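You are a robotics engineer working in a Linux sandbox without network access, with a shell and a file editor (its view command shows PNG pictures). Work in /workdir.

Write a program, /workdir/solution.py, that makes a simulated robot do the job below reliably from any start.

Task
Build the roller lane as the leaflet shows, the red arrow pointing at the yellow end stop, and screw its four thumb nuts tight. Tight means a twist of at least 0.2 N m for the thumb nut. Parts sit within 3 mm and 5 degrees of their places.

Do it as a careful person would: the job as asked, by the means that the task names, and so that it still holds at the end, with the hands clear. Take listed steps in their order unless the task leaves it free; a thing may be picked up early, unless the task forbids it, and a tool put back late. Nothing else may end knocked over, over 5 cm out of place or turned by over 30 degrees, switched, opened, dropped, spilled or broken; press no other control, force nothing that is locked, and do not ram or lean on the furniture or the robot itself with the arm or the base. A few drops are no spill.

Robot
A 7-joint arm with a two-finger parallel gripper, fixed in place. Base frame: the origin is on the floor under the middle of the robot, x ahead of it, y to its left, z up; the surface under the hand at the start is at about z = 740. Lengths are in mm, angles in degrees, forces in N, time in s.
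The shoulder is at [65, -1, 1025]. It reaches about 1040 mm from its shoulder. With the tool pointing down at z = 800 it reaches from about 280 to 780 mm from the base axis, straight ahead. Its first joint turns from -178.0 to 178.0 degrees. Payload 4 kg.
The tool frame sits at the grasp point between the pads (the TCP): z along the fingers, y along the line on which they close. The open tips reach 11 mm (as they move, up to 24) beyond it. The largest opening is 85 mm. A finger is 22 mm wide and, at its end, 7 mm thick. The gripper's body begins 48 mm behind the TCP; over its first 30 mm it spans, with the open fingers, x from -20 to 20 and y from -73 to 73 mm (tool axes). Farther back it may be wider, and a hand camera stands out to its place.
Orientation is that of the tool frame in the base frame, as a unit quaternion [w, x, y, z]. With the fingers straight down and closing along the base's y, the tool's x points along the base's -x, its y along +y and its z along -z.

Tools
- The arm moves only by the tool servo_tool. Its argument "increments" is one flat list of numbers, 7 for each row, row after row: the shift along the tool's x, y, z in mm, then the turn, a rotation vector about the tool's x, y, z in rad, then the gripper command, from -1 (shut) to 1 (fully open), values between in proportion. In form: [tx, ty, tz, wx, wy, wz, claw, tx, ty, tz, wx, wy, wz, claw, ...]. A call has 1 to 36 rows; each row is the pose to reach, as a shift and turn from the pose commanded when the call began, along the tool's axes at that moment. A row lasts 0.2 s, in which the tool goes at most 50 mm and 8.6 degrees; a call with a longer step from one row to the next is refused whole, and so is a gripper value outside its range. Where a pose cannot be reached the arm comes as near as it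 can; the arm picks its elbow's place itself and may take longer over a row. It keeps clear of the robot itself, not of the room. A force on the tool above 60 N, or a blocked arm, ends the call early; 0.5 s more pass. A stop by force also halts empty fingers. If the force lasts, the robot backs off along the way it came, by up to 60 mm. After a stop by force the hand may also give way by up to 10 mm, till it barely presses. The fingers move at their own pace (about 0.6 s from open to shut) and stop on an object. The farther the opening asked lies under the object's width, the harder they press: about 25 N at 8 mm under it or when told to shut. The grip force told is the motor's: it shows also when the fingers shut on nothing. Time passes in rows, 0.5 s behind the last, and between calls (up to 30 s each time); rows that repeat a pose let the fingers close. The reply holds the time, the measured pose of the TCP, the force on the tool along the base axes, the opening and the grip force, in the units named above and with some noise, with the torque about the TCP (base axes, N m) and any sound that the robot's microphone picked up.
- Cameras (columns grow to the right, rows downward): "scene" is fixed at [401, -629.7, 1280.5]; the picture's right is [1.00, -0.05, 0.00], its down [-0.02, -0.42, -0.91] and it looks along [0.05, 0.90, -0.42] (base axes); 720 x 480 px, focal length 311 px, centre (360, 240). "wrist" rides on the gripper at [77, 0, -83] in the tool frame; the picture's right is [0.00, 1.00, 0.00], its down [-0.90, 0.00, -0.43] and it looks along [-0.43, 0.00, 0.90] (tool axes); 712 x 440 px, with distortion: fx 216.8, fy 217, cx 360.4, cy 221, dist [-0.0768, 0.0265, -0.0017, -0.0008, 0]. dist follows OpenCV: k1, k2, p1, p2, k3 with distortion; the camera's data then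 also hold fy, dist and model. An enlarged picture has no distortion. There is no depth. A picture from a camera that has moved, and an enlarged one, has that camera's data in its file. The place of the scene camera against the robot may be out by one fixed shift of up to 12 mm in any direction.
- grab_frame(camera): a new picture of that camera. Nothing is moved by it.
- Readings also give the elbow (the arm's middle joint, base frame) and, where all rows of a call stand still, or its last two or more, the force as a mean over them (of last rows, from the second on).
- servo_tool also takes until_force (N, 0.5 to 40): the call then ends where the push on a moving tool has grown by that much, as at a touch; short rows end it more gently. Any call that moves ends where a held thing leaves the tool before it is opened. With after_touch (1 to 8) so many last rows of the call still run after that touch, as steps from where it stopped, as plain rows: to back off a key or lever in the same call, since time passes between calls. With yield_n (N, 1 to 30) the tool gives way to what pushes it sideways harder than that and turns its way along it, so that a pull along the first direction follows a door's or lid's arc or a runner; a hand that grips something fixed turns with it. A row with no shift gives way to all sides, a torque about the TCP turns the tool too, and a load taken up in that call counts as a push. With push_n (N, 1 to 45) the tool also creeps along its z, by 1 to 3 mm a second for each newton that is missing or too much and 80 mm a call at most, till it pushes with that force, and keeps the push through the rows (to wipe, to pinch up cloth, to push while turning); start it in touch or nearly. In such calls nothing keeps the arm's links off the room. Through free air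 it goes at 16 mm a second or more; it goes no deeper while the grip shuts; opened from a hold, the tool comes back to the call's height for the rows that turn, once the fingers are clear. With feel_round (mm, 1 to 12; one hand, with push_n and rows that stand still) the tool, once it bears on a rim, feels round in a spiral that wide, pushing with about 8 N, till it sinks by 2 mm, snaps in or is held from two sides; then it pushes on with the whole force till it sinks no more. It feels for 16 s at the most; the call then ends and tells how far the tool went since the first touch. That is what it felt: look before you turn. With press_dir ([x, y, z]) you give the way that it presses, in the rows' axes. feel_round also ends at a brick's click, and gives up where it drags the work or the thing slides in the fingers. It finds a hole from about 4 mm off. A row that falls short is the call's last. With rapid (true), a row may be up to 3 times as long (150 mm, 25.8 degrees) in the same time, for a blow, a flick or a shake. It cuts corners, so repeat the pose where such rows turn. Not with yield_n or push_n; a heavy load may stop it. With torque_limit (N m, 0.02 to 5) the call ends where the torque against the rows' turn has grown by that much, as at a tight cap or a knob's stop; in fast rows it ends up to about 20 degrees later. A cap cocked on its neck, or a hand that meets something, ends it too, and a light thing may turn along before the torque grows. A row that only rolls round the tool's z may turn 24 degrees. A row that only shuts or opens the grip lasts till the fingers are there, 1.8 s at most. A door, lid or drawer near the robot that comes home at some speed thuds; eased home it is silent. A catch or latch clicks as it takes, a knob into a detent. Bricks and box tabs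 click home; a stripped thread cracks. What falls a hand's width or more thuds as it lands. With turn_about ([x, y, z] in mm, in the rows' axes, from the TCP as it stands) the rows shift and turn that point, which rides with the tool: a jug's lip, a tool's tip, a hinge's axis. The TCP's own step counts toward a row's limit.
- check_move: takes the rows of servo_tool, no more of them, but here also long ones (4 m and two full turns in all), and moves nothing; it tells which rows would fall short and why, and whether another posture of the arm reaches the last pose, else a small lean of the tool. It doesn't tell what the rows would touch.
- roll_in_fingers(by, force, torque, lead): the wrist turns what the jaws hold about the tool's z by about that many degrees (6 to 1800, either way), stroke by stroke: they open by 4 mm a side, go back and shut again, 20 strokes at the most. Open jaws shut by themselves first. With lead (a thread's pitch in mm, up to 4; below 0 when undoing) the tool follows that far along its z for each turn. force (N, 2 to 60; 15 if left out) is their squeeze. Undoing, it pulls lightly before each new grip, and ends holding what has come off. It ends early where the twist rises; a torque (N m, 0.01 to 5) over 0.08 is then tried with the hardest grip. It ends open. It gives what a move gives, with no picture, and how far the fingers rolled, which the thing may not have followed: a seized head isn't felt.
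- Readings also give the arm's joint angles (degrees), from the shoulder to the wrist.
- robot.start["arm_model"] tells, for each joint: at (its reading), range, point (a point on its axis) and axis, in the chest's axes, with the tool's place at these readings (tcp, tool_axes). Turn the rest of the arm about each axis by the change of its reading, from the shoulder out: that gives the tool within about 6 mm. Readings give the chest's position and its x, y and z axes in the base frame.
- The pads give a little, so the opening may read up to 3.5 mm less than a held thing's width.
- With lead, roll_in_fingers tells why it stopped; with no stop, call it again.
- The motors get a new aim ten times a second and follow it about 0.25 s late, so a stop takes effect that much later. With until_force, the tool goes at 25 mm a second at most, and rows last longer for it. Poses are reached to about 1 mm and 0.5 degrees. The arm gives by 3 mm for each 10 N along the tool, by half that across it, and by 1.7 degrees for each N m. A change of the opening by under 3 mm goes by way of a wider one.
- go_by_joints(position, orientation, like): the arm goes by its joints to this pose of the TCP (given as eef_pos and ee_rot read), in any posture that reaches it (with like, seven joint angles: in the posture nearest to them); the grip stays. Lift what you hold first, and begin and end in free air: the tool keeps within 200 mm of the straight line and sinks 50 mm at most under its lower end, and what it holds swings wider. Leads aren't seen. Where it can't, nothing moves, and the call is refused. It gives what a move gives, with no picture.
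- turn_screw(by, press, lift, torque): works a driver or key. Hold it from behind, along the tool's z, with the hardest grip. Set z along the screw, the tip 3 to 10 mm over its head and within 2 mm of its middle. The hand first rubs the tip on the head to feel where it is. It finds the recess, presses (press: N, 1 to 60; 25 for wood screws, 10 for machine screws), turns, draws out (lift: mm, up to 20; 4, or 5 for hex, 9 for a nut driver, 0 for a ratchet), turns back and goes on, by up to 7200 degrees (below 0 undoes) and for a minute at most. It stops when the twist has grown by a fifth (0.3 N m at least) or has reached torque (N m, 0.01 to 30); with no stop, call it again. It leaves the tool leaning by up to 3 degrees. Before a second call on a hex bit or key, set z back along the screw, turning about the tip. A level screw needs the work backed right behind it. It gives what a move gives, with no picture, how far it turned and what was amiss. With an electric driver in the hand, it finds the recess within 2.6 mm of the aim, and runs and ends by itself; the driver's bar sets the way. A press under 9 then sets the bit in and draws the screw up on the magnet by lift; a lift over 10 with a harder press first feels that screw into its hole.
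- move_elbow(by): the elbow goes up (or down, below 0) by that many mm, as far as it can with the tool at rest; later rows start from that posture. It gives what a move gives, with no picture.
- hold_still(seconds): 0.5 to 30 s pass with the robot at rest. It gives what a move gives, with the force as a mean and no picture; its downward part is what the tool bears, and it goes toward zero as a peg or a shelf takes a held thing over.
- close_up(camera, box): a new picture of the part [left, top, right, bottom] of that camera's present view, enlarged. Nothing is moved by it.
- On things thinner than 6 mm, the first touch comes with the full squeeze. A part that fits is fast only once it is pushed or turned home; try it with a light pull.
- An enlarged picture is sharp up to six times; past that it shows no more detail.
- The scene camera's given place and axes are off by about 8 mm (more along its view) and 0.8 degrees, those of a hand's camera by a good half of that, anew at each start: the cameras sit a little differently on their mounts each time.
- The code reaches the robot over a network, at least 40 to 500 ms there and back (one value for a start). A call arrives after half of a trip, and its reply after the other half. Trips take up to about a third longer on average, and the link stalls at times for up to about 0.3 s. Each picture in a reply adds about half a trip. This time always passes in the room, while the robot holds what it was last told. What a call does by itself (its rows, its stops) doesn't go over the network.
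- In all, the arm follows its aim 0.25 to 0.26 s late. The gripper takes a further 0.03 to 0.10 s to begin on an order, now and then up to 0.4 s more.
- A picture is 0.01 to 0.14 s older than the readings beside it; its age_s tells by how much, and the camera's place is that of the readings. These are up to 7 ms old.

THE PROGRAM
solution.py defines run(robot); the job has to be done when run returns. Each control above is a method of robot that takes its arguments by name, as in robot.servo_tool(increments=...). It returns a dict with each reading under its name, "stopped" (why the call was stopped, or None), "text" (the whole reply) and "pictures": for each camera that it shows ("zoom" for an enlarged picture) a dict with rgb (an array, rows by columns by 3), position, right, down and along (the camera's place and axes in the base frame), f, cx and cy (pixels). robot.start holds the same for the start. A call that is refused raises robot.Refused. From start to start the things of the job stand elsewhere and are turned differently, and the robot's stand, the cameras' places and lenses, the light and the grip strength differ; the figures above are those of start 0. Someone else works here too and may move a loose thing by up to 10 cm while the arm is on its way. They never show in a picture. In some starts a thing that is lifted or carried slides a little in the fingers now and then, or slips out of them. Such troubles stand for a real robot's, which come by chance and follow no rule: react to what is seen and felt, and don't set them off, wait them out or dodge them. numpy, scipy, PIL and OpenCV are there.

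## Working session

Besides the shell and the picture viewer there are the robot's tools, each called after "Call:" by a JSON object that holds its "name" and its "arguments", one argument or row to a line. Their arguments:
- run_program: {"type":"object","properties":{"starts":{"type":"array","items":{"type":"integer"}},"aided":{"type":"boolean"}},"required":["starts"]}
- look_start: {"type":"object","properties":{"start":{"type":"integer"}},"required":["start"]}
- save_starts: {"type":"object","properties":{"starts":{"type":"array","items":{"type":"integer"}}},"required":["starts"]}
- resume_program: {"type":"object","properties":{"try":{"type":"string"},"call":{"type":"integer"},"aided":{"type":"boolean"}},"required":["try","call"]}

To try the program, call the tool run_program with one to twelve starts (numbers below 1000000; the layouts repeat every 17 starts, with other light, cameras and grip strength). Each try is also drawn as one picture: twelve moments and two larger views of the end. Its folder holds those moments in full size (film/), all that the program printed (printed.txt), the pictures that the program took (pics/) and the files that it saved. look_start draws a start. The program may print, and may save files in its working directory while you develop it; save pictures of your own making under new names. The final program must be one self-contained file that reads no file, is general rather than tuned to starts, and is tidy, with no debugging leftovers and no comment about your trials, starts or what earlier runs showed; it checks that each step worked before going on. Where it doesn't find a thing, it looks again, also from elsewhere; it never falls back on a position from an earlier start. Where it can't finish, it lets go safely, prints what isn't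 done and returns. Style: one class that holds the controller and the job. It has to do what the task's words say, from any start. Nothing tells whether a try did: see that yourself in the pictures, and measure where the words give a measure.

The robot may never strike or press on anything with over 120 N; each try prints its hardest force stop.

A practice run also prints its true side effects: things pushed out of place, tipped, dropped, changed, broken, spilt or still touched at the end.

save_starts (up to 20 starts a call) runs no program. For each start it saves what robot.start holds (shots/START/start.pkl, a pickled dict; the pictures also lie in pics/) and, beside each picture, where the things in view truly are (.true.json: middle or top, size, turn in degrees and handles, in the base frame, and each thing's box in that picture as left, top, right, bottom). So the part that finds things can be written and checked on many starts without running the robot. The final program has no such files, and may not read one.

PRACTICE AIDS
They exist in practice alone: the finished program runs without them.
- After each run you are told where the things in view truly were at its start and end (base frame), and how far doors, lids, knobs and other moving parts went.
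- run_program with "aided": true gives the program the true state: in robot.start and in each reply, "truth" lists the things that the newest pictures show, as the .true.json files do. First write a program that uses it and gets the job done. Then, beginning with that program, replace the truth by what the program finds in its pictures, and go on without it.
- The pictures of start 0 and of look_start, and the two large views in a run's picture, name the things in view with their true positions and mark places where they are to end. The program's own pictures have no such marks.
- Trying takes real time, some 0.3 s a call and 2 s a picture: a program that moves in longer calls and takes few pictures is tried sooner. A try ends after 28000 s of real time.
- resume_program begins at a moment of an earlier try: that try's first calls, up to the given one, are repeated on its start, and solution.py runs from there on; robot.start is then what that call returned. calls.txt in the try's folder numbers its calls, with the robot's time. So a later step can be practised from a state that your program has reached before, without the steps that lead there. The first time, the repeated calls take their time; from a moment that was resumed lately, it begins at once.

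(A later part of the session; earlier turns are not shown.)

```bash
cd /workdir; sed -n 1,420p job.py
```

```text
# ------------------------------------------------------------------ the job

class Trouble(Exception):
    """A step did not work out."""


class RollerLane:
    """Finds the frame and its parts with the hand camera and builds the lane."""

    def __init__(self, robot):
        self.robot, self.troubles = robot, (Trouble, robot.Refused)
        self.read(robot.start)
        self.aim, self.opening = self.tool, 85.0
        picture = robot.start['pictures']['wrist']
        self.camera = Record(mount=inv(self.tool) @ self.camera_pose(picture), f=picture['f'],
                             centre=np.array([picture['cx'], picture['cy']]),
                             size=np.array(picture['rgb'].shape[1::-1]), fix=np.eye(4), shift=np.zeros(3))
        self.mat, self.table = None, 740.0
        self.bench = self.bare = self.frame = self.leaflet = self.held = None
        self.loose = {name: [] for name in PARTS}
        self.placed, self.failed_grasps, self.last_seen = [], [], None

    # -------------------------------------------------------------- moving

    def read(self, reply):
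        self.reply, self.width, self.joints = reply, reply['width'], np.array(reply['joint angles'])
        self.tool = pose(*reply['eef_pos'])
        self.tool[:3, :3] = Rotation.from_quat(np.roll(reply['ee_rot'], -1)).as_matrix()

    def send(self, poses, trim=True, **guards):
        """Runs the tool through the poses and tells whether it came to the last.

        With trim, most of what the tool falls short of is made up for in the next move.
        """
        poses = list(poses) + [poses[-1]]
        for first in range(0, len(poses), 36):
            rows = np.array([np.r_[unpose(inv(self.aim) @ T), self.opening / 42.5 - 1]
                             for T in poses[first:first + 36]])
            rows[:, 3:6] = np.radians(rows[:, 3:6])
            self.read(self.robot.servo_tool(increments=rows.ravel().tolist(), **guards))
            goal = poses[first + len(rows) - 1]
            miss = unpose(inv(goal) @ self.tool)
            arrived = not self.reply['stopped'] and norm(miss[:3]) < 10 and norm(miss[3:]) < 4
            self.aim = goal @ pose(*miss * trim * (0.7 if norm(miss[:3]) < 2 else 1)) if arrived else self.tool
            self.check_hold()
            if not arrived:
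                return False
        return True

    def line(self, goal, step=30.0, **options):
        """Moves the tool straight to the pose, by so many mm a row."""
        shift, turn = np.split(unpose(inv(self.aim) @ goal), 2)
        count = int(max(norm(shift) / step, norm(turn) / 7)) + 1
        return self.send([self.aim @ pose(*np.r_[shift, turn] * k / count) for k in range(1, count + 1)], **options)

    def settle(self, goal, within=0.7):
        """Goes to the pose and corrects till the tool is there."""
        for _ in range(4):
            if not self.line(goal, 15):
                return False
            miss = unpose(inv(goal) @ self.tool)
            if norm(miss[:2]) < within and abs(miss[2]) < 1.5 and norm(miss[3:]) < 0.45:
                break
        return True

    def grip(self, opening):
        self.opening = float(np.clip(opening, 0, 85))
        rows = [0, 0, 0, 0, 0, 0, self.opening / 42.5 - 1] * 2
        self.read(self.robot.servo_tool(increments=rows))

    def load(self):
        """Force and moment on the tool at rest."""
        self.read(self.robot.hold_still(seconds=0.5))
        return np.r_[self.reply.get('mean force', self.reply['ft_force']), self.reply['moment']]

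    def things(self):
        """All that is known to be on the bench, with its pose."""
        return [(PARTS[name], at) for name, poses in self.loose.items() for at in poses] + self.fixtures()

    def fixtures(self):
        lane = [] if self.frame is None else [(assembly(self.placed), self.frame)]
        return lane + self.leaflets()

    def leaflets(self):
        return [] if self.leaflet is None else [(LEAFLET, self.leaflet @ LEAN)]

    def body(self):
        """Points on the hand and on what it holds, in the tool frame."""
        points = skin(hand(self.opening), 12)
        if self.held:
            points = np.vstack([points, carry(self.held.at, skin(self.held.thing, 12))])
        return points

    def safe_height(self, T):
        """The tool's height, turned like this, at which all it carries passes over the lane."""
        return self.table + 122 - (self.body() @ T[2, :3]).min()

    def travel(self, goal):
        """Up, across by way of a radius that keeps clear of the leaflet, and down to the pose."""
        start, end = to_polar(self.aim), to_polar(goal)
        up, over = start.copy(), end.copy()
        up[2], over[2] = max(start[2], self.safe_height(self.aim)), max(end[2], self.safe_height(goal))
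        body, routes = self.body(), []
        for radius in (None, 620, 520, 420, 340):
            corners = [start, up, over, end]
            if radius:
                corners[2:2] = [np.r_[c[0], min(c[1], radius), c[2:]] for c in (up, over)]
            path = [T for a, b in zip(corners, corners[1:]) for T in self.leg(a, b)] or [goal]
            room = gap_to(self.leaflets(), carry(np.array(path[::2]), body)).min()
            routes.append((len(path) / 10 + max(map(strain, path)) / 10 + max(45 - room, 0), path))
            if room >= 45 and routes[-1][0] < 10:
                break
        if not self.send(min(routes, key=lambda route: route[0])[1]):
            self.line(pose(z=15) @ self.aim)
            raise Trouble('the hand was stopped on its way')

    @staticmethod
    def leg(a, b):
        change = abs(b - a)
        length = norm([np.radians(change[0]) * max(a[1], b[1]), change[1], change[2]])
        turn = norm([b[0] - a[0] + b[3] - a[3], change[4] + change[5]]) + 0.05 * change[3]
        count = int(np.ceil(max(length / 40, turn / 7.5) - 0.02))
        return [from_polar(*a + (b - a) * k / count) for k in range(1, count + 1)]

    def rise(self):
        self.line(pose(z=max(self.safe_height(self.aim) - self.aim[2, 3], 0)) @ self.aim)

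    def straighten_arm(self):
        """Brings the elbow back up when it has wandered aside."""
        joints = joints_for(self.aim)
        if joints is not None and (abs(self.joints - joints)[[0, 2, 4, 6]] > 30).any():
            self.rise()
            self.swing(self.aim)

    def swing(self, goal):
        orientation = np.roll(Rotation.from_matrix(goal[:3, :3]).as_quat(), 1)
        try:
            self.read(self.robot.go_by_joints(position=goal[:3, 3].tolist(), orientation=orientation.tolist(),
                                              like=joints_for(goal).tolist()))
        except self.robot.Refused:
            return
        self.aim = self.tool

    # -------------------------------------------------------------- looking

    @staticmethod
    def camera_pose(picture):
        T = pose(*picture['position'])
        T[:3, :3] = Rotation.from_matrix(np.c_[picture['right'], picture['down'], picture['along']]).as_matrix()
        return T

    def look(self, points=None, box=(0, 0, 1, 1)):
        """A picture of that share of the hand camera's view, or just wide enough for the points."""
        size = self.camera.size
        middle, zoom = size * np.add(box[:2], box[2:]) / 2, box[2] - box[0]
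        if points is not None:
            eye = Record(pose=self.tool @ self.camera.mount @ self.camera.fix, f=self.camera.f,
                         centre=self.camera.centre)
            pixels = np.clip(project(eye, points), 0, size)
            middle = (pixels.min(0) + pixels.max(0)) / 2
            zoom = np.clip(1.1 * (np.ptp(pixels, axis=0) / size).max(), 0.2, 1)
        corner = np.clip(middle - zoom * size / 2, 0, size * (1 - zoom))
        box = np.round(np.r_[corner, corner + zoom * size]).astype(int).tolist()
        picture = self.robot.close_up(camera='wrist', box=box)['pictures']['zoom']
        view = Record(rgb=picture['rgb'], maps={}, told=self.camera_pose(picture), f=float(picture['f']),
                      tool=self.tool, centre=np.float32([picture['cx'], picture['cy']]), mat=self.mat,
                      size=np.array(picture['rgb'].shape[1::-1]), hiding=[(hand(self.width), self.tool)])
        if self.held:
            view.hiding.append((self.held.thing, self.tool @ self.held.at))
        self.correct([view])
        return view

    def look_at(self, thing, at, margin):
        return self.look(carry(at, corners_of(thing, margin)))

    def correct(self, views):
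        for view in views:
            view.pose = pose(*-self.camera.shift) @ view.told @ self.camera.fix

    def pictures_from(self, stand):
        """A wide picture and two enlarged ones from that pose."""
        self.opening = 85.0
        self.travel(stand)
        return [self.look(box=box) for box in ((0, 0, 1, 1), (0.25, 0, 0.75, 0.5), (0.25, 0.36, 0.75, 0.86))]

    def ease(self, T):
        """A cost for looking from this pose, which grows near the arm's limits and the leaflet."""
        return strain(T) + max(40 - gap_to(self.leaflets(), carry(T, self.body())).min(), 0)

    def stand_over(self, spot, turn):
        """A pose with the camera right above the spot."""
        stands = []
        for height in (170, 240, 310):
            T = attitude(heading(spot - SHOULDER[:2]) + 180 + turn, 15)
            T[:3, 3] = np.r_[spot - (T @ self.camera.mount)[:2, 3], self.table + height]
            stands.append(T)
        return min(stands, key=lambda T: self.ease(T) + abs(T[2, 3] - self.table - 240) / 20)

    def cells(self, pitch=20, margin=30):
        """Spots all over the bench."""
        spots = grid(span(1200, pitch), span(1200, pitch), [self.table])
        return spots[off_bench(self.bench, spots) < margin]

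    def survey(self, first):
        """Pictures of the whole bench: from round the robot as far as it reaches, then along its near edge."""
        views, left = [], list(range(first - 175, 150, 35))
        ahead = [first]
        while ahead:
            azimuth = min(ahead, key=lambda a: abs(a - to_polar(self.aim)[0]))
            left.remove(azimuth)
            views += self.pictures_from(from_polar(azimuth, 400, 1035, 0, 31, 0))
            self.mat = mat_colour(views)
            for view in views:
                view.mat, view.maps = self.mat, {}
            self.bench = find_bench(views[::3], self.table)
            ahead = [a for a in left if off_bench(self.bench, from_polar(a, 620, 0, 0, 0, 0)[:3, 3]) < 100]
        *outward, away = max(self.bench, key=lambda side: off_bench(side[None], SHOULDER))
        edge = pose(*SHOULDER, about_z=heading(outward)) @ pose(-away - outward @ SHOULDER[:2])
        for side in (1, -1) if (inv(edge) @ self.aim)[1, 3] > 0 else (-1, 1):
            views += self.pictures_from(self.stand_over((edge @ pose(-40, 160 * side))[:2, 3], -90 * side))
        return views

    def find_leaflet(self, views, frame):
        behind = frame @ pose(about_z=180 * (frame[:2, 1] @ frame[:2, 3] < 0))
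        best = behind @ pose(y=240)
        for x, y, turn, step in ((200, 150, 45, 10), (12, 12, 4, 3)):
            poses = best @ pose(*grid(span(x, 1.5 * step), span(y, step), [0], [0], [0], span(turn, step / 3)).T)
            score = sum(colour_score(view, LEAFLET, poses @ LEAN) for view in views[::3])
            best = poses[score.argmax()]
        self.leaflet = best

    def find_parts(self, views):
        """Lists the loose parts, the grey ones last as they are the least sure."""
        for name in sorted(PARTS, key=lambda n: (PARTS[n].colour in GREYS, -PARTS[n].radius)):
            thing, loose, wanted = PARTS[name], self.loose[name], len(dict(STEPS)[name])
            for seen in sightings(views, thing, self.cells(), self.things(), wanted):
                sure = seen.score > (0.72 if thing.colour == 'steel' else 0.88)
                if len(loose) < wanted and sure and not overlaps(thing, seen.at, self.things()):
                    loose.append(seen.at)

    def views_of(self, at, points, stands):
        """Pictures of the points from above that pose, with the hand turned and tilted as far as it is easy."""
        azimuth, radius = to_polar(at)[:2]
        views = []
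        for yaw, pitch, height in stands:
            options = [(back / 20 + up / 15 + 20 * less,
                        from_polar(azimuth, radius - back, self.table + height + up, yaw * (1 - less), pitch, 0))
                       for back, up, less in product((0, -40, 30, 60, 90, 150, 220), (0, 50, 110), (0, 0.3))]
            self.travel(min(options, key=lambda option: option[0] + self.ease(option[1]))[1])
            self.load()
            views.append(self.look(points))
        return views

    def frame_views(self, frame, stands):
        return self.views_of(frame, carry(frame @ pose(z=-20), corners_of(FRAME, -40)), stands)

    def calibrate(self, arrow):
        """Measures the frame and how the camera sits on the hand, first by the arrow, then by all edges."""
        views = self.frame_views(arrow, [(90, -20, 160), (90, 25, 195), (0, 0, 180), (0, 22, 160),
                                         (-90, 25, 195), (-90, -20, 160)])
        told = np.concatenate([view.told[:3, 3] - view.tool[:3, 3] for view in views])
        mixing = np.vstack([np.c_[view.tool[:3, :3], np.eye(3)] for view in views])
        self.camera.shift = np.linalg.lstsq(mixing, told, rcond=None)[0][3:]
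        self.correct(views)
        cells = carry(arrow, grid(span(20, 20), span(20, 20), [0]))
        guesses = [guess for view in views for guess in candidates(view, ARROW, cells, most=1)]
        arrow = max(guesses, key=lambda guess: guess[0], default=(0, arrow))[1]
        corners, near, seen = np.array(ARROW_SHAPE), arrow @ pose(*grid(span(20, 1), span(20, 1), [0]).T), []
        for view in views:
            score = colour_score(view, ARROW, near)
            at = near[score > score.max() - 0.02].mean(0)
            at, contrast, _ = fit_edges([view], ARROW, at, [3, 3, 5, 0, 0, 3])
            if contrast > 0.55:
                seen.append((view, project(view, carry(at, corners))))
        if len(seen) < len(views) - 2:
            return False

        def misses(x):
            self.camera.fix = pose(*x[:6])
            self.correct(views)
            points = carry(arrow @ pose(*x[6:9], about_z=x[9]), corners)
            pixels = [(project(view, points) - found).ravel() for view, found in seen]
            return np.concatenate(pixels + [x[:3] / 10, x[3:6] / 2])

        x = np.zeros(10)
        for _ in range(4):
            slope = np.array([misses(x + d) - misses(x - d) for d in 0.1 * np.eye(10)]).T / 0.2
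            x -= np.linalg.lstsq(slope, misses(x), rcond=None)[0]
        if misses(x).std() > 1:
            self.camera.fix = np.eye(4)
            return False
        frame = arrow @ pose(*x[6:9], about_z=x[9])
        for _ in range(3):
            frame, contrast, fix = fit_edges(views, FRAME, frame, [2, 2, 2, 0, 0, 1], mount_slack=[3, 3, 3, 1, 1, 1])
            self.camera.fix = self.camera.fix @ fix
            self.correct(views)
        if contrast > 0.55:
            self.frame, self.table = frame, frame[2, 3]
        return contrast > 0.55

    def get_bearings(self):
        """Finds the frame, the leaflet and the parts."""
        azimuth, _, height = to_polar(self.aim)[:3]
        self.line(pose(z=max(1060 - height, 0)) @ self.aim)
        self.swing(from_polar(np.clip(azimuth, -55, 85), 400, 1060, 0, 31, 0))
        for first in (15, 32, -5, 45):
            try:
                views = self.survey(first)
                for arrow in sightings(views, ARROW, self.cells(), [], 1)[:2]:
                    self.find_leaflet(views, arrow.at)
                    if self.calibrate(arrow.at):
                        return self.take_stock(views)
            except self.troubles as trouble:
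                print(trouble)
            self.leaflet = None
        raise Trouble('the frame was not found')

    def take_stock(self, views):
        """Goes over the pictures of the bench again, now that the camera is measured."""
        self.correct(views)
        self.find_leaflet(views, self.frame)
        self.bare, self.last_seen = bare_mat(views[::3], self.table), self.frame[:2, 3]
        for view in views:
            view.hiding += self.fixtures()
        self.find_parts(views)

    def frame_in_place(self, view):
        """Whether the picture shows the frame where it was."""
        at, contrast, _ = fit_edges([view], assembly(self.placed), self.frame, [1, 1, 0, 0, 0, 0.3])
        moved = unpose(inv(self.frame) @ at)
        return contrast > 0.48 and norm(moved[:2]) + 2.5 * abs(moved[5]) < 2.5

    def measure_frame(self):
        """Measures the frame anew, searching for it if it has been moved."""
        lane = assembly(self.placed)
        for _ in range(3):
            views = self.frame_views(self.frame, [(60, 20, 215), (0, 15, 200), (-60, 20, 215)])
            frame, contrast, _ = fit_edges(views, lane, self.frame, [2, 2, 0, 0, 0, 1])
            if contrast > 0.55:
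                self.frame = frame
                return
            for half, step, turn in ((120, 6, 25), (7, 1.5, 3)):
                offsets = grid(span(half, step), span(half, step), [0], [0], [0], span(turn, step / 2.5))
                self.frame = search_edges(views[1:2], lane, self.frame, offsets, blur=0.6 * step, most=1)[0]
        raise Trouble('the frame is no longer to be seen')

    # -------------------------------------------------------------- picking

    @staticmethod
    def crowding(things, points):
        """A cost that grows as the points come near those things, and with each one inside them."""
        gaps = gap_to(things, points, 8.0)
        return (8 - gaps.min()) ** 2 / 2 + (gaps < 0).sum()

    def besides(self, at):
        """All known things but the part at that pose."""
        return [(thing, where) for thing, where in self.things()
                if thing.colour is None or norm(where[:3, 3] - at[:3, 3]) > 8]

    def plan_grasp(self, thing, at, turn=None, fallen=False):
        """The easiest way to take the part that keeps the hand clear of all else and has not failed before.

        A fallen part may be taken off its middle, and less deeply.
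        """
        turns = range(0, 360, {'sleeve': 15, 'lying': 90}.get(thing.form, 180))
        rolls = {'sleeve': (0,), 'strip': (0, -8, 8)}.get(thing.form, (0, -8, 8, -16, 16, -24, 24))
        shifts = np.array([0, -1, 1, -1.6, 1.6][:1 + 4 * fallen]) * (25 if thing.radius > 30 else 4)
        others, options, fingers = self.besides(at), [], {}
        for angles in product(turns, (0, -10, 10, -20, 20, -30, 30), rolls, shifts):
            approach, hold = grasp(thing, *angles)
            tool = at @ approach
            cost = strain(tool) + strain(pose(z=110) @ tool) + abs(angles[1]) / 2 + abs(angles[2])
            cost += 8 * abs(angles[3]) / max(*shifts, 1)
            cost += sum(30 * np.exp(-norm(unpose(inv(failed) @ tool) / 20) ** 2) for failed in self.failed_grasps)
            if turn is not None:
                cost += 10 * (abs(to_polar(tool)[3] - turn) > 10)
            endwise = thing.form == 'lying' and angles[0] % 180
            width = np.ptp(corners_of(thing, 0)[:, 0]) if endwise else thing.width
            options += [Record(cost=cost + less, tool=tool, approach=approach, hold=hold, pitch=angles[1], width=width,
                               opening=width + (26 if thing.form == 'plate' else 12) - less, short=2 + 4 * fallen,
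                               back=-tool[:3, 2] if abs(tool[2, 1]) > 0.05 else UP) for less in (0, 5)]
        best = None
        for option in sorted(options, key=lambda o: o.cost):
            if best and option.cost >= best.cost:
                break
            if option.opening not in fingers:
                fingers[option.opening] = skin(hand(option.opening), 5)
            option.points = carry(option.tool, fingers[option.opening])
            option.cost += self.crowding(others, option.points) + max(self.table - option.points[:, 2].min(), 0) ** 2
            if not fallen:
                option.cost += 12 * hidden(pose(z=45) @ option.tool @ self.camera.mount, thing, at, self.fixtures())
            best = option if not best or option.cost < best.cost else best
        return best

    def find_exactly(self, name, at, earlier=()):
        """The exact pose of the loose part that should lie about there, and the picture of it."""
        thing = PARTS[name]
        view = self.look_at(thing, at, 10 if earlier else 25)
        view.hiding += self.fixtures()
        found = locate([*earlier, view], thing, at, self.table, *((8, 4, 2) if earlier else (40, 9, 7)))
        contrast = fit_edges([view], thing, found.at, [1, 1, 0, 0, 0, 0])[1]
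        judged = not earlier or hidden(view.pose, thing, at, self.fixtures()) < 0.3
        if judged and (contrast < 0.48 or found.colour < 0.2 or overlaps(thing, found.at, self.fixtures())):
            raise Trouble(f'the {name} is not where it was seen')
        if judged and name == 'thumb nut' and colour_share(view, 'red', found.at, circle(6.2, 16)) < 0.6:
            raise Trouble(f'the {name} is not the right way up')
        return found.at, view

    def pick(self, name):
        """Takes one part of this kind from the bench, looking at it twice on the way.

        The easiest comes first, unless the growing lane would be in the way of another.
        """
        thing = PARTS[name]
        self.straighten_arm()
        plans = [self.plan_grasp(thing, at) for at in self.loose[name]]
        grown = [(assembly(self.placed + [(name, place) for place in dict(STEPS)[name]]), self.frame)]
        choice = int(np.argmin([plan.cost + norm(plan.tool[:2, 3]) / 50 - 2 * self.crowding(grown, plan.points)
```

```bash
cd /workdir; sed -n 420,832p job.py
```

```text
        choice = int(np.argmin([plan.cost + norm(plan.tool[:2, 3]) / 50 - 2 * self.crowding(grown, plan.points)
                                for plan in plans]))
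        at, plan = self.loose[name].pop(choice), plans[choice]
        self.last_seen, self.opening = at[:2, 3], 70.0
        for _ in range(3):
            self.travel(pose(z=150 if thing.form == 'strip' else 110) @ plan.tool)
            at, far = self.find_exactly(name, at)
            looked, plan = plan, self.plan_grasp(thing, at, to_polar(self.aim)[3])
            if norm(unpose(inv(looked.tool) @ plan.tool)[3:]) < 12:
                break
        self.opening = plan.opening
        self.line(pose(*plan.back * 45) @ plan.tool)
        at, _ = self.find_exactly(name, at, [far])
        self.take(name, thing, at, plan, at)

    def fetch(self, name, thing, at, plan, origin):
        """Goes to the part and takes it without a further look."""
        self.opening = plan.opening
        self.travel(pose(*plan.back * 45) @ at @ plan.approach)
        self.take(name, thing, at, plan, origin)

    def take(self, name, thing, at, plan, origin):
        """Closes the fingers on the part at that pose and lifts it; origin is where it may be set down."""
        tool = at @ plan.approach
        self.settle(pose(*plan.back * 28) @ tool, 1.0)
        if self.line(tool, 5, until_force=6) or self.tool[2, 3] < tool[2, 3] + plan.short:
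            self.grip(0)
        if self.opening or abs(self.width - plan.width) > 2.5:
            self.failed_grasps.append(tool)
            self.grip(plan.opening)
            self.line(pose(*plan.back * 45) @ tool)
            raise Trouble(f'the fingers did not get the {name}')
        off = (inv(tool) @ self.tool)[:3, 3]
        self.held = Record(name=name, thing=thing, origin=origin, pitch=plan.pitch, width=plan.width,
                           at=pose(-off[0], 0, -off[2]) @ inv(plan.hold))
        self.line(pose(*plan.back * 45) @ self.aim, 12)

    def check_hold(self):
        if self.held and abs(self.width - self.held.width) > 3.5:
            back = self.last_seen - self.tool[:2, 3]
            self.last_seen = self.tool[:2, 3] + back * 100 / max(norm(back), 200)
            name, self.held = self.held.name, None
            raise Trouble(f'the {name} slipped out of the fingers')

    def measure_hold(self):
        """Looks how the upright part lies between the fingers and allows for it if it has slid."""
        held, long = self.held, bool(self.held.thing.radius)
        at, pads = self.tool @ held.at, self.tool @ pose(z=reach(self.width) - 6, about_y=-held.pitch)
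        view = self.look_at(held.thing, at, 12)
        view.hiding = view.hiding[:1]
        offsets = grid(span(7, 1), [0], span(7, 1), [0], span(4 * long, 1), [0])
        fits = []
        for guess in [at] + search_edges([view], held.thing, at, offsets, pads, 0.7):
            found, contrast, _ = fit_edges([view], held.thing, guess, [1, 0.3, 2, 0, long, 0.1 * long], pads)
            slide = unpose(inv(pads) @ found @ inv(at) @ pads) * (1, 0, 1, 0, 1, 0)
            fits.append((contrast - norm(slide * (0.025, 0, 0.012, 0, 0.02, 0)), slide))
        score, slide = max(fits, key=lambda fit: fit[0])
        if score > 0.4:
            slide *= abs(slide) > (2, 0, 2.5, 0, 2.5, 0)
            held.at = inv(self.tool) @ pads @ pose(*slide) @ inv(pads) @ at

    def let_go(self):
        self.grip(self.held.width + 8)
        self.held = None

    def set_down(self):
        """Sets the held part down on the place kept for it."""
        origin = self.held.origin
        down = origin @ inv(self.held.at)
        self.travel(pose(z=30) @ down)
        self.last_seen = origin[:2, 3]
        self.line(pose(z=-4) @ down, 2, until_force=4)
        self.let_go()
        self.line(pose(z=30) @ self.aim, 10)
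        self.rise()

    # -------------------------------------------------------------- lost and fallen parts

    def study(self, name, spot, half):
        """Looks from three sides for parts of this kind within so far of the spot, however they may lie."""
        self.straighten_arm()
        around, wide, self.opening = np.r_[spot, self.table], min(half + 20 + PARTS[name].radius, 190), 85.0
        views = self.views_of(pose(*around), around + grid([-wide, wide], [-wide, wide], [0, 50]),
                              [(0, 10, 170), (-100, 10, 170), (100, 10, 170)])
        near = (abs(grid(span(1200, 10), span(1200, 10)) - spot) < 0.6 * wide).all(1)
        self.bare = self.bare & ~near.reshape(self.bare.shape) | bare_mat(views, self.table)
        for view in views:
            view.hiding += self.fixtures()
        known = self.things() + [(PARTS[other], self.frame @ place) for other, place in self.placed]
        return fallen_parts(views, name, around, half, known)

    def search(self, name):
        """Looks for one more such part, first where the last was seen, and makes it ready to be picked."""
        spots = sorted(self.cells(220, 80)[:, :2], key=lambda spot: norm(spot - self.last_seen))
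        for spot in [self.last_seen] + spots + [spot + 110 for spot in spots]:
            if off_bench(self.bench, spot) < 80 and norm(spot - SHOULDER[:2]) < 1000:
                try:
                    if any(self.rescue(name, seen.at[:2, 3]) for seen in self.study(name, spot, 160)[:2]):
                        return
                except self.troubles as trouble:
                    print(trouble)
                    self.free_hand()

    def rescue(self, name, spot):
        """Gets the part at the spot to lie the right way up on the bench, and tells whether it does."""
        self.last_seen, half, moved = spot, 20, False
        for attempt in range(12):
            found = self.study(name, self.last_seen, half)
            if not found and (half == 160 or not attempt):
                return False
            if not found or half == 160:
                self.last_seen, half = (found[0].at[:2, 3], 20) if found else (self.last_seen, 160)
                continue
            seen, self.last_seen, half = found[0], found[0].at[:2, 3], 60
            if seen.resting and seen.thing is PARTS[name]:
                self.loose[name].append(seen.at)
                return True
            try:
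                moved |= self.mend(name, seen, 80 if moved else 25)
            except self.troubles as trouble:
                print(trouble)
                self.free_hand()
        return False

    def mend(self, name, seen, most):
        """Turns a fallen part over if it has room for that; else moves it to a clear spot, and tells that it did."""
        lie = seen.thing
        guises = [seen.at @ pose(about_z=turn) for turn in range(0, 360, max(lie.turns, 15)) if seen.resting]
        want, at = min(((self.want_of_room(lie, at), at) for at in guises), key=lambda guise: guise[0],
                       default=(np.inf, seen.at))
        if want > most:
            plan = self.plan_grasp(lie, at, fallen=True)
            self.fetch(name, lie, at, plan, self.clear_spot(lie, plan))
            self.set_down()
        elif lie.form == 'on side':
            self.tip_over(lie, at)
        else:
            self.tumble(name, lie, at)
        return want > most

    def want_of_room(self, lie, at, uses=(), limit=np.inf):
        """A cost, exact up to the limit, for setting right a part that lies like this.

        uses are further openings and poses of the hand that need room there.
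        """
        if lie.form == 'on side':
            uses = [*uses, *((0, tool) for tool in tipping_pull(lie, at)[[0, -1]])]
        elif not any(lie is part for part in PARTS.values()):
            tool, turn = corner_grasp(lie)
            uses = [*uses, (lie.width + 12, at @ tool), (lie.width + 12, at @ turn @ tool)]
        cost = sum(strain(tool) + strain(pose(z=110) @ tool) for _, tool in uses) / 2
        if cost > limit:
            return cost
        points = np.vstack([carry(at, skin(lie, 12))] + [carry(tool, skin(hand(gap), 12)) for gap, tool in uses])
        low = points[(points[:, 2] < self.table + 25) & (gap_to([(lie, at)], points) > 12)]
        return cost + self.crowding(self.things(), points) + 2 * (room_on(self.bare, low) < 1).sum()

    def clear_spot(self, lie, plan):
        """A pose on the bare mat in which to set down a part that is taken like this, with room to set it right."""
        free = gap_to(self.things(), grid(span(1200, 10), span(1200, 10), [self.table + 10])) > 12
        cells = self.cells(25, -30) + (0, 0, lie.rests[-1])
        cells = cells[abs(norm(cells[:, :2] - SHOULDER[:2], axis=1) - 540) < 220]
        places = np.vstack([pose(*cells.T, 0, 0, turn) for turn in range(0, 360, 30)]) @ pose(about_x=-lie.lean)
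        room = room_on(self.bare & free.reshape(self.bare.shape), carry(places, skin(lie, 12)[::3])).min(1)
        away = norm(places[:, :2, 3] - self.last_seen, axis=1)
        costs = np.maximum(55 - room, 0) ** 2 / 100 + 100 * (room < 10) + away / 100
        least, best = np.inf, places[0]
        for k in np.argsort(costs)[:3000]:
            if costs[k] < least - 3:
                uses = [(plan.opening, places[k] @ plan.hold)]
                cost = costs[k] + self.want_of_room(lie, places[k], uses, least - costs[k])
                least, best = (cost, places[k]) if cost < least else (least, best)
        return best

    def tumble(self, name, lie, at):
        """Gives a spacer or nut a quarter turn: takes it with the hand slanting one way, sets it down the other."""
        tool, turn = corner_grasp(lie)
        plan = Record(approach=tool, hold=tool, pitch=0, width=lie.width, opening=lie.width + 12, short=2, back=UP)
        self.fetch(name, lie, at, plan, at @ turn)
        self.set_down()

    def tip_over(self, lie, at):
        """Stands a plate on its foot, or lays a strip on its face, with the tips of the shut fingers."""
        pull, self.opening = tipping_pull(lie, at), 0.0
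        self.travel(pose(z=40) @ pull[0])
        self.settle(pose(z=10) @ pull[0])
        if not self.line(pose(z=-10) @ pull[0], 1.5, until_force=4):
            self.send(pose(z=self.tool[2, 3] - pull[0, 2, 3]) @ pull[[0] * 8 + list(range(len(pull)))], push_n=16)
        self.line(pose(*35 * UP - 8 * at[:3, 1]) @ self.aim, 8)
        self.rise()

    # -------------------------------------------------------------- fitting

    def plan_place(self, place):
        """The place, turned the way that suits the hand best."""
        thing, fingers = self.held.thing, skin(hand(self.held.thing.width + 8), 5)

        def cost(option):
            tool = self.frame @ option @ inv(self.held.at)
            return strain(tool) + strain(pose(z=80) @ tool) + self.crowding(self.things(), carry(tool, fingers))

        return min((place @ pose(about_z=turn) for turn in range(0, 360, 30 if thing.form == 'sleeve' else 180)),
                   key=cost)

    def over(self, place, height):
        """The tool's pose that has the held part so far above its place."""
        return self.frame @ place @ pose(z=height) @ inv(self.held.at)

    def jiggle(self, place, height, size):
        """Circles the held part about the place, so that it slides off an edge that it rests on."""
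        k = np.arange(1, 31) / 30
        swell = size * np.minimum(2 * np.sin(np.pi * k), 1)
        turn = swell * np.sin(4 * np.pi * k) * 0.35 * bool(self.held.thing.radius)
        circles = pose(swell * np.cos(6 * np.pi * k), swell * np.sin(6 * np.pi * k), about_z=turn)
        self.send([self.over(place @ T, height) for T in circles], trim=False)

    def lower(self, place, end, seat):
        """Lowers the part to that height or onto its seat, jiggling it under a light push where it catches.

        A part that could only catch far above its seat may end a little high, having slid in the fingers.
        """
        strip, goal = self.held.thing.form == 'strip', end - 2.5 * seat
        allowed = 3 if seat else 1.5
        for size in (1.3, 1.9, 2.6, 3.4, None):
            self.line(self.over(place, goal), 3, trim=False, until_force=6 if strip else 12)
            load = self.load() - self.held.load
            now = unpose(inv(self.frame @ place) @ self.tool @ self.held.at)
            caught = strip and not seat and (abs(load[3:] @ self.tool[:3, 1]) > 0.15 or load[2] > 3)
            if now[2] < end + allowed and not caught:
                return
            if size:
                self.jiggle(place, max(goal, now[2] - 2.5), size)
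            if seat and place[2, 3] < THREAD_END - 20:
                allowed = 6.5
        raise Trouble(f'the {self.held.name} does not go in')

    def insert(self, place):
        """Brings the held part into its place and lets go of it."""
        thing = self.held.thing
        place = self.plan_place(place)
        tip, thread, ledge = np.array([STUD_TIP, THREAD_START, THREAD_END]) - place[2, 3]
        clear = {'plate': 35, 'roller': 22}.get(thing.form, tip)
        self.travel(self.over(place, clear + 30))
        if not self.frame_in_place(self.look()):
            self.measure_frame()
            self.travel(self.over(place, clear + 30))
        self.line(self.over(place, clear + 12))
        self.measure_hold()
        self.settle(self.over(place, clear + 4))
        self.held.load = self.load()
        for height in (tip - 6, ledge - 4) if thing.form == 'strip' else ():
            self.lower(place, height, seat=False)
        self.lower(place, thread if self.held.name == 'thumb nut' else 0, seat=True)
        self.let_go()

    def inspect(self, name, place):
        """Backs away from the part just let go and tells where it is, looking from other sides when in doubt."""
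        thing, at = PARTS[name], self.frame @ place
        self.line(pose(z=25) @ self.aim, 10)
        self.opening = 70.0
        self.line(pose(z=40) @ self.aim, 15)
        self.line(pose(z=50) @ self.aim)
        long, yaw, views = bool(thing.radius), to_polar(self.aim)[3], []
        offsets = grid(span(6 * long, 1.5), [0], np.arange(0, 16, 1.5), [0], span(5 * long, 1.25), [0])
        for turn in (0, 50, 100):
            if turn:
                self.roll(yaw - np.copysign(turn, yaw))
            views.append(self.look_at(thing, at, 15))
            views[-1].hiding += self.fixtures()
            guesses = [at] + (search_edges(views, thing, at, offsets, most=2) if turn else [])
            fits = [fit_edges(views, thing, guess, [2, 2, 2, 0, long, long]) for guess in guesses]
            found, contrast, _ = max(fits, key=lambda fit: fit[1])
            if contrast > 0.55 and self.sits(name, place, found):
                break
        if contrast < 0.45:
            raise Trouble(f'the {name} is not seen in its place')
        return found

    def sits(self, name, place, at):
        """Whether a part at that pose is home. Only the plates have room to be off along themselves."""
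        off = unpose(inv(self.frame @ place) @ at)
        return off[2] < 5 and abs(off[4]) < 3.5 and (PARTS[name].form != 'plate' or abs(off[0]) < 2.2)

    def set_in(self, place):
        """Puts the held part into its place, and takes it out again to do better where it isn't home."""
        name, origin = self.held.name, self.held.origin
        for retakes in (2, 1, 0):
            self.insert(place)
            at = self.inspect(name, place)
            if self.sits(name, place, at):
                return
            if retakes:
                plan = self.plan_grasp(PARTS[name], at, to_polar(self.aim)[3])
                self.fetch(name, PARTS[name], at, plan, origin)
        print(f'the {name} may not be quite home')

    def roll(self, yaw, step=22.0, sink=0.0, **guards):
        """Turns the tool about itself to that yaw and tells how far it went clockwise."""
        before = to_polar(self.aim)[3]
        shares = np.linspace(0, 1, int(abs(yaw - before) / step) + 2)[1:]
        self.send(self.aim @ pose(z=sink * shares, about_z=(before - yaw) * shares), **guards)
        return before - to_polar(self.tool)[3]

    def screw_on(self, place):
        """Sets the held nut on its stud, runs it down with long turns of the wrist and tells whether it got tight."""
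        nut = PARTS['thumb nut']
        centre = to_polar(self.frame @ place @ pose(z=4.5 + reach(nut.width)))[:3]
        needed, wound = 0.7 * 360 * (THREAD_START - place[2, 3]) / THREAD_PITCH, 0.0

        def wind(way, torque):
            self.roll(110 * way)
            self.settle(from_polar(*centre, 110 * way, 0, 0))
            self.grip(nut.width - 5)
            if self.width < nut.width - 4:
                self.grip(nut.width + 10)
                raise Trouble('the thumb nut is not on its stud')
            angle = self.roll(-110 * way, 8, way * THREAD_PITCH * 220 / 360, torque_limit=torque)
            self.grip(nut.width + 10)
            return angle

        self.insert(place)
        self.grip(nut.width + 12)
        self.line(from_polar(*centre, to_polar(self.aim)[3], 0, 0), 10)
        for _ in range(20):
            stroke_angle = wind(1, 0.12)
            wound += stroke_angle
            if stroke_angle < 200:
                if wound > needed:
                    break
                wound += wind(-1, 0.4)
        tight = wound > needed and self.tighten(centre, NUT_TORQUE, 360)
        if tight:
            self.tighten(centre, NUT_TORQUE + 0.1, 45)
        self.line(pose(z=45) @ self.aim, 10)
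        return tight

    def tighten(self, centre, torque, most):
        """Turns the nut by so many degrees at most and tells whether the twist rose to that torque."""
        width = PARTS['thumb nut'].width
        for _ in range(5):
            self.roll(60)
            self.settle(from_polar(*centre, 60, 0, 0))
            self.grip(width - 5)
            self.read(self.robot.roll_in_fingers(by=most, force=15, torque=torque, lead=THREAD_PITCH))
            self.aim, reply = self.tool, self.reply
            self.grip(width + 12)
            if 'torque asked' in (reply['stopped'] or ''):
                return True
            most -= abs(reply.get('fingers rolled', 0))
            if most < 10:
                break
        return False

    def free_hand(self):
        """Takes the hand up after a step that failed, and sets down what it still holds."""
        for _ in range(3):
            try:
                self.rise()
                if self.held:
                    self.set_down()
                return
            except self.troubles as trouble:
                print(trouble)

    def to_do(self):
        return [name for name, places in STEPS for _ in places][len(self.placed):]

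    def fit(self, name, place):
        """Puts one part in its place, with more tries where a step fails, and tells whether it is there."""
        for attempt in range(12):
            try:
                if not self.loose[name] or attempt and len(self.loose[name]) < self.to_do().count(name):
                    self.search(name)
                if not self.loose[name]:
                    return False
                self.pick(name)
                if name == 'thumb nut':
                    return self.screw_on(place)
                self.set_in(place)
                return True
            except self.troubles as trouble:
                print(trouble)
                self.free_hand()
        return False

    def build(self):
        try:
            self.get_bearings()
            for name, places in STEPS:
                if name in ('keeper strip', 'spacer', 'thumb nut'):
                    self.measure_frame()
                for place in places:
                    if not self.fit(name, place):
                        raise Trouble(f'the {name} could not be fitted')
                    self.placed.append((name, place))
            print('The lane is built and its four nuts are tight.')
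        except self.troubles as trouble:
            print(f'Stopped: {trouble}. Not done: {", ".join(self.to_do())}.')
        self.withdraw()

    def withdraw(self):
        """Takes the empty hand up and away from the work."""
        try:
            self.free_hand()
            self.grip(max(self.opening, self.width + 8))
            self.rise()
            self.travel(from_polar(to_polar(self.aim)[0], 400, 1000, 0, 0, 0))
        except self.troubles as trouble:
            print(trouble)


def run(robot):
    RollerLane(robot).build()
```

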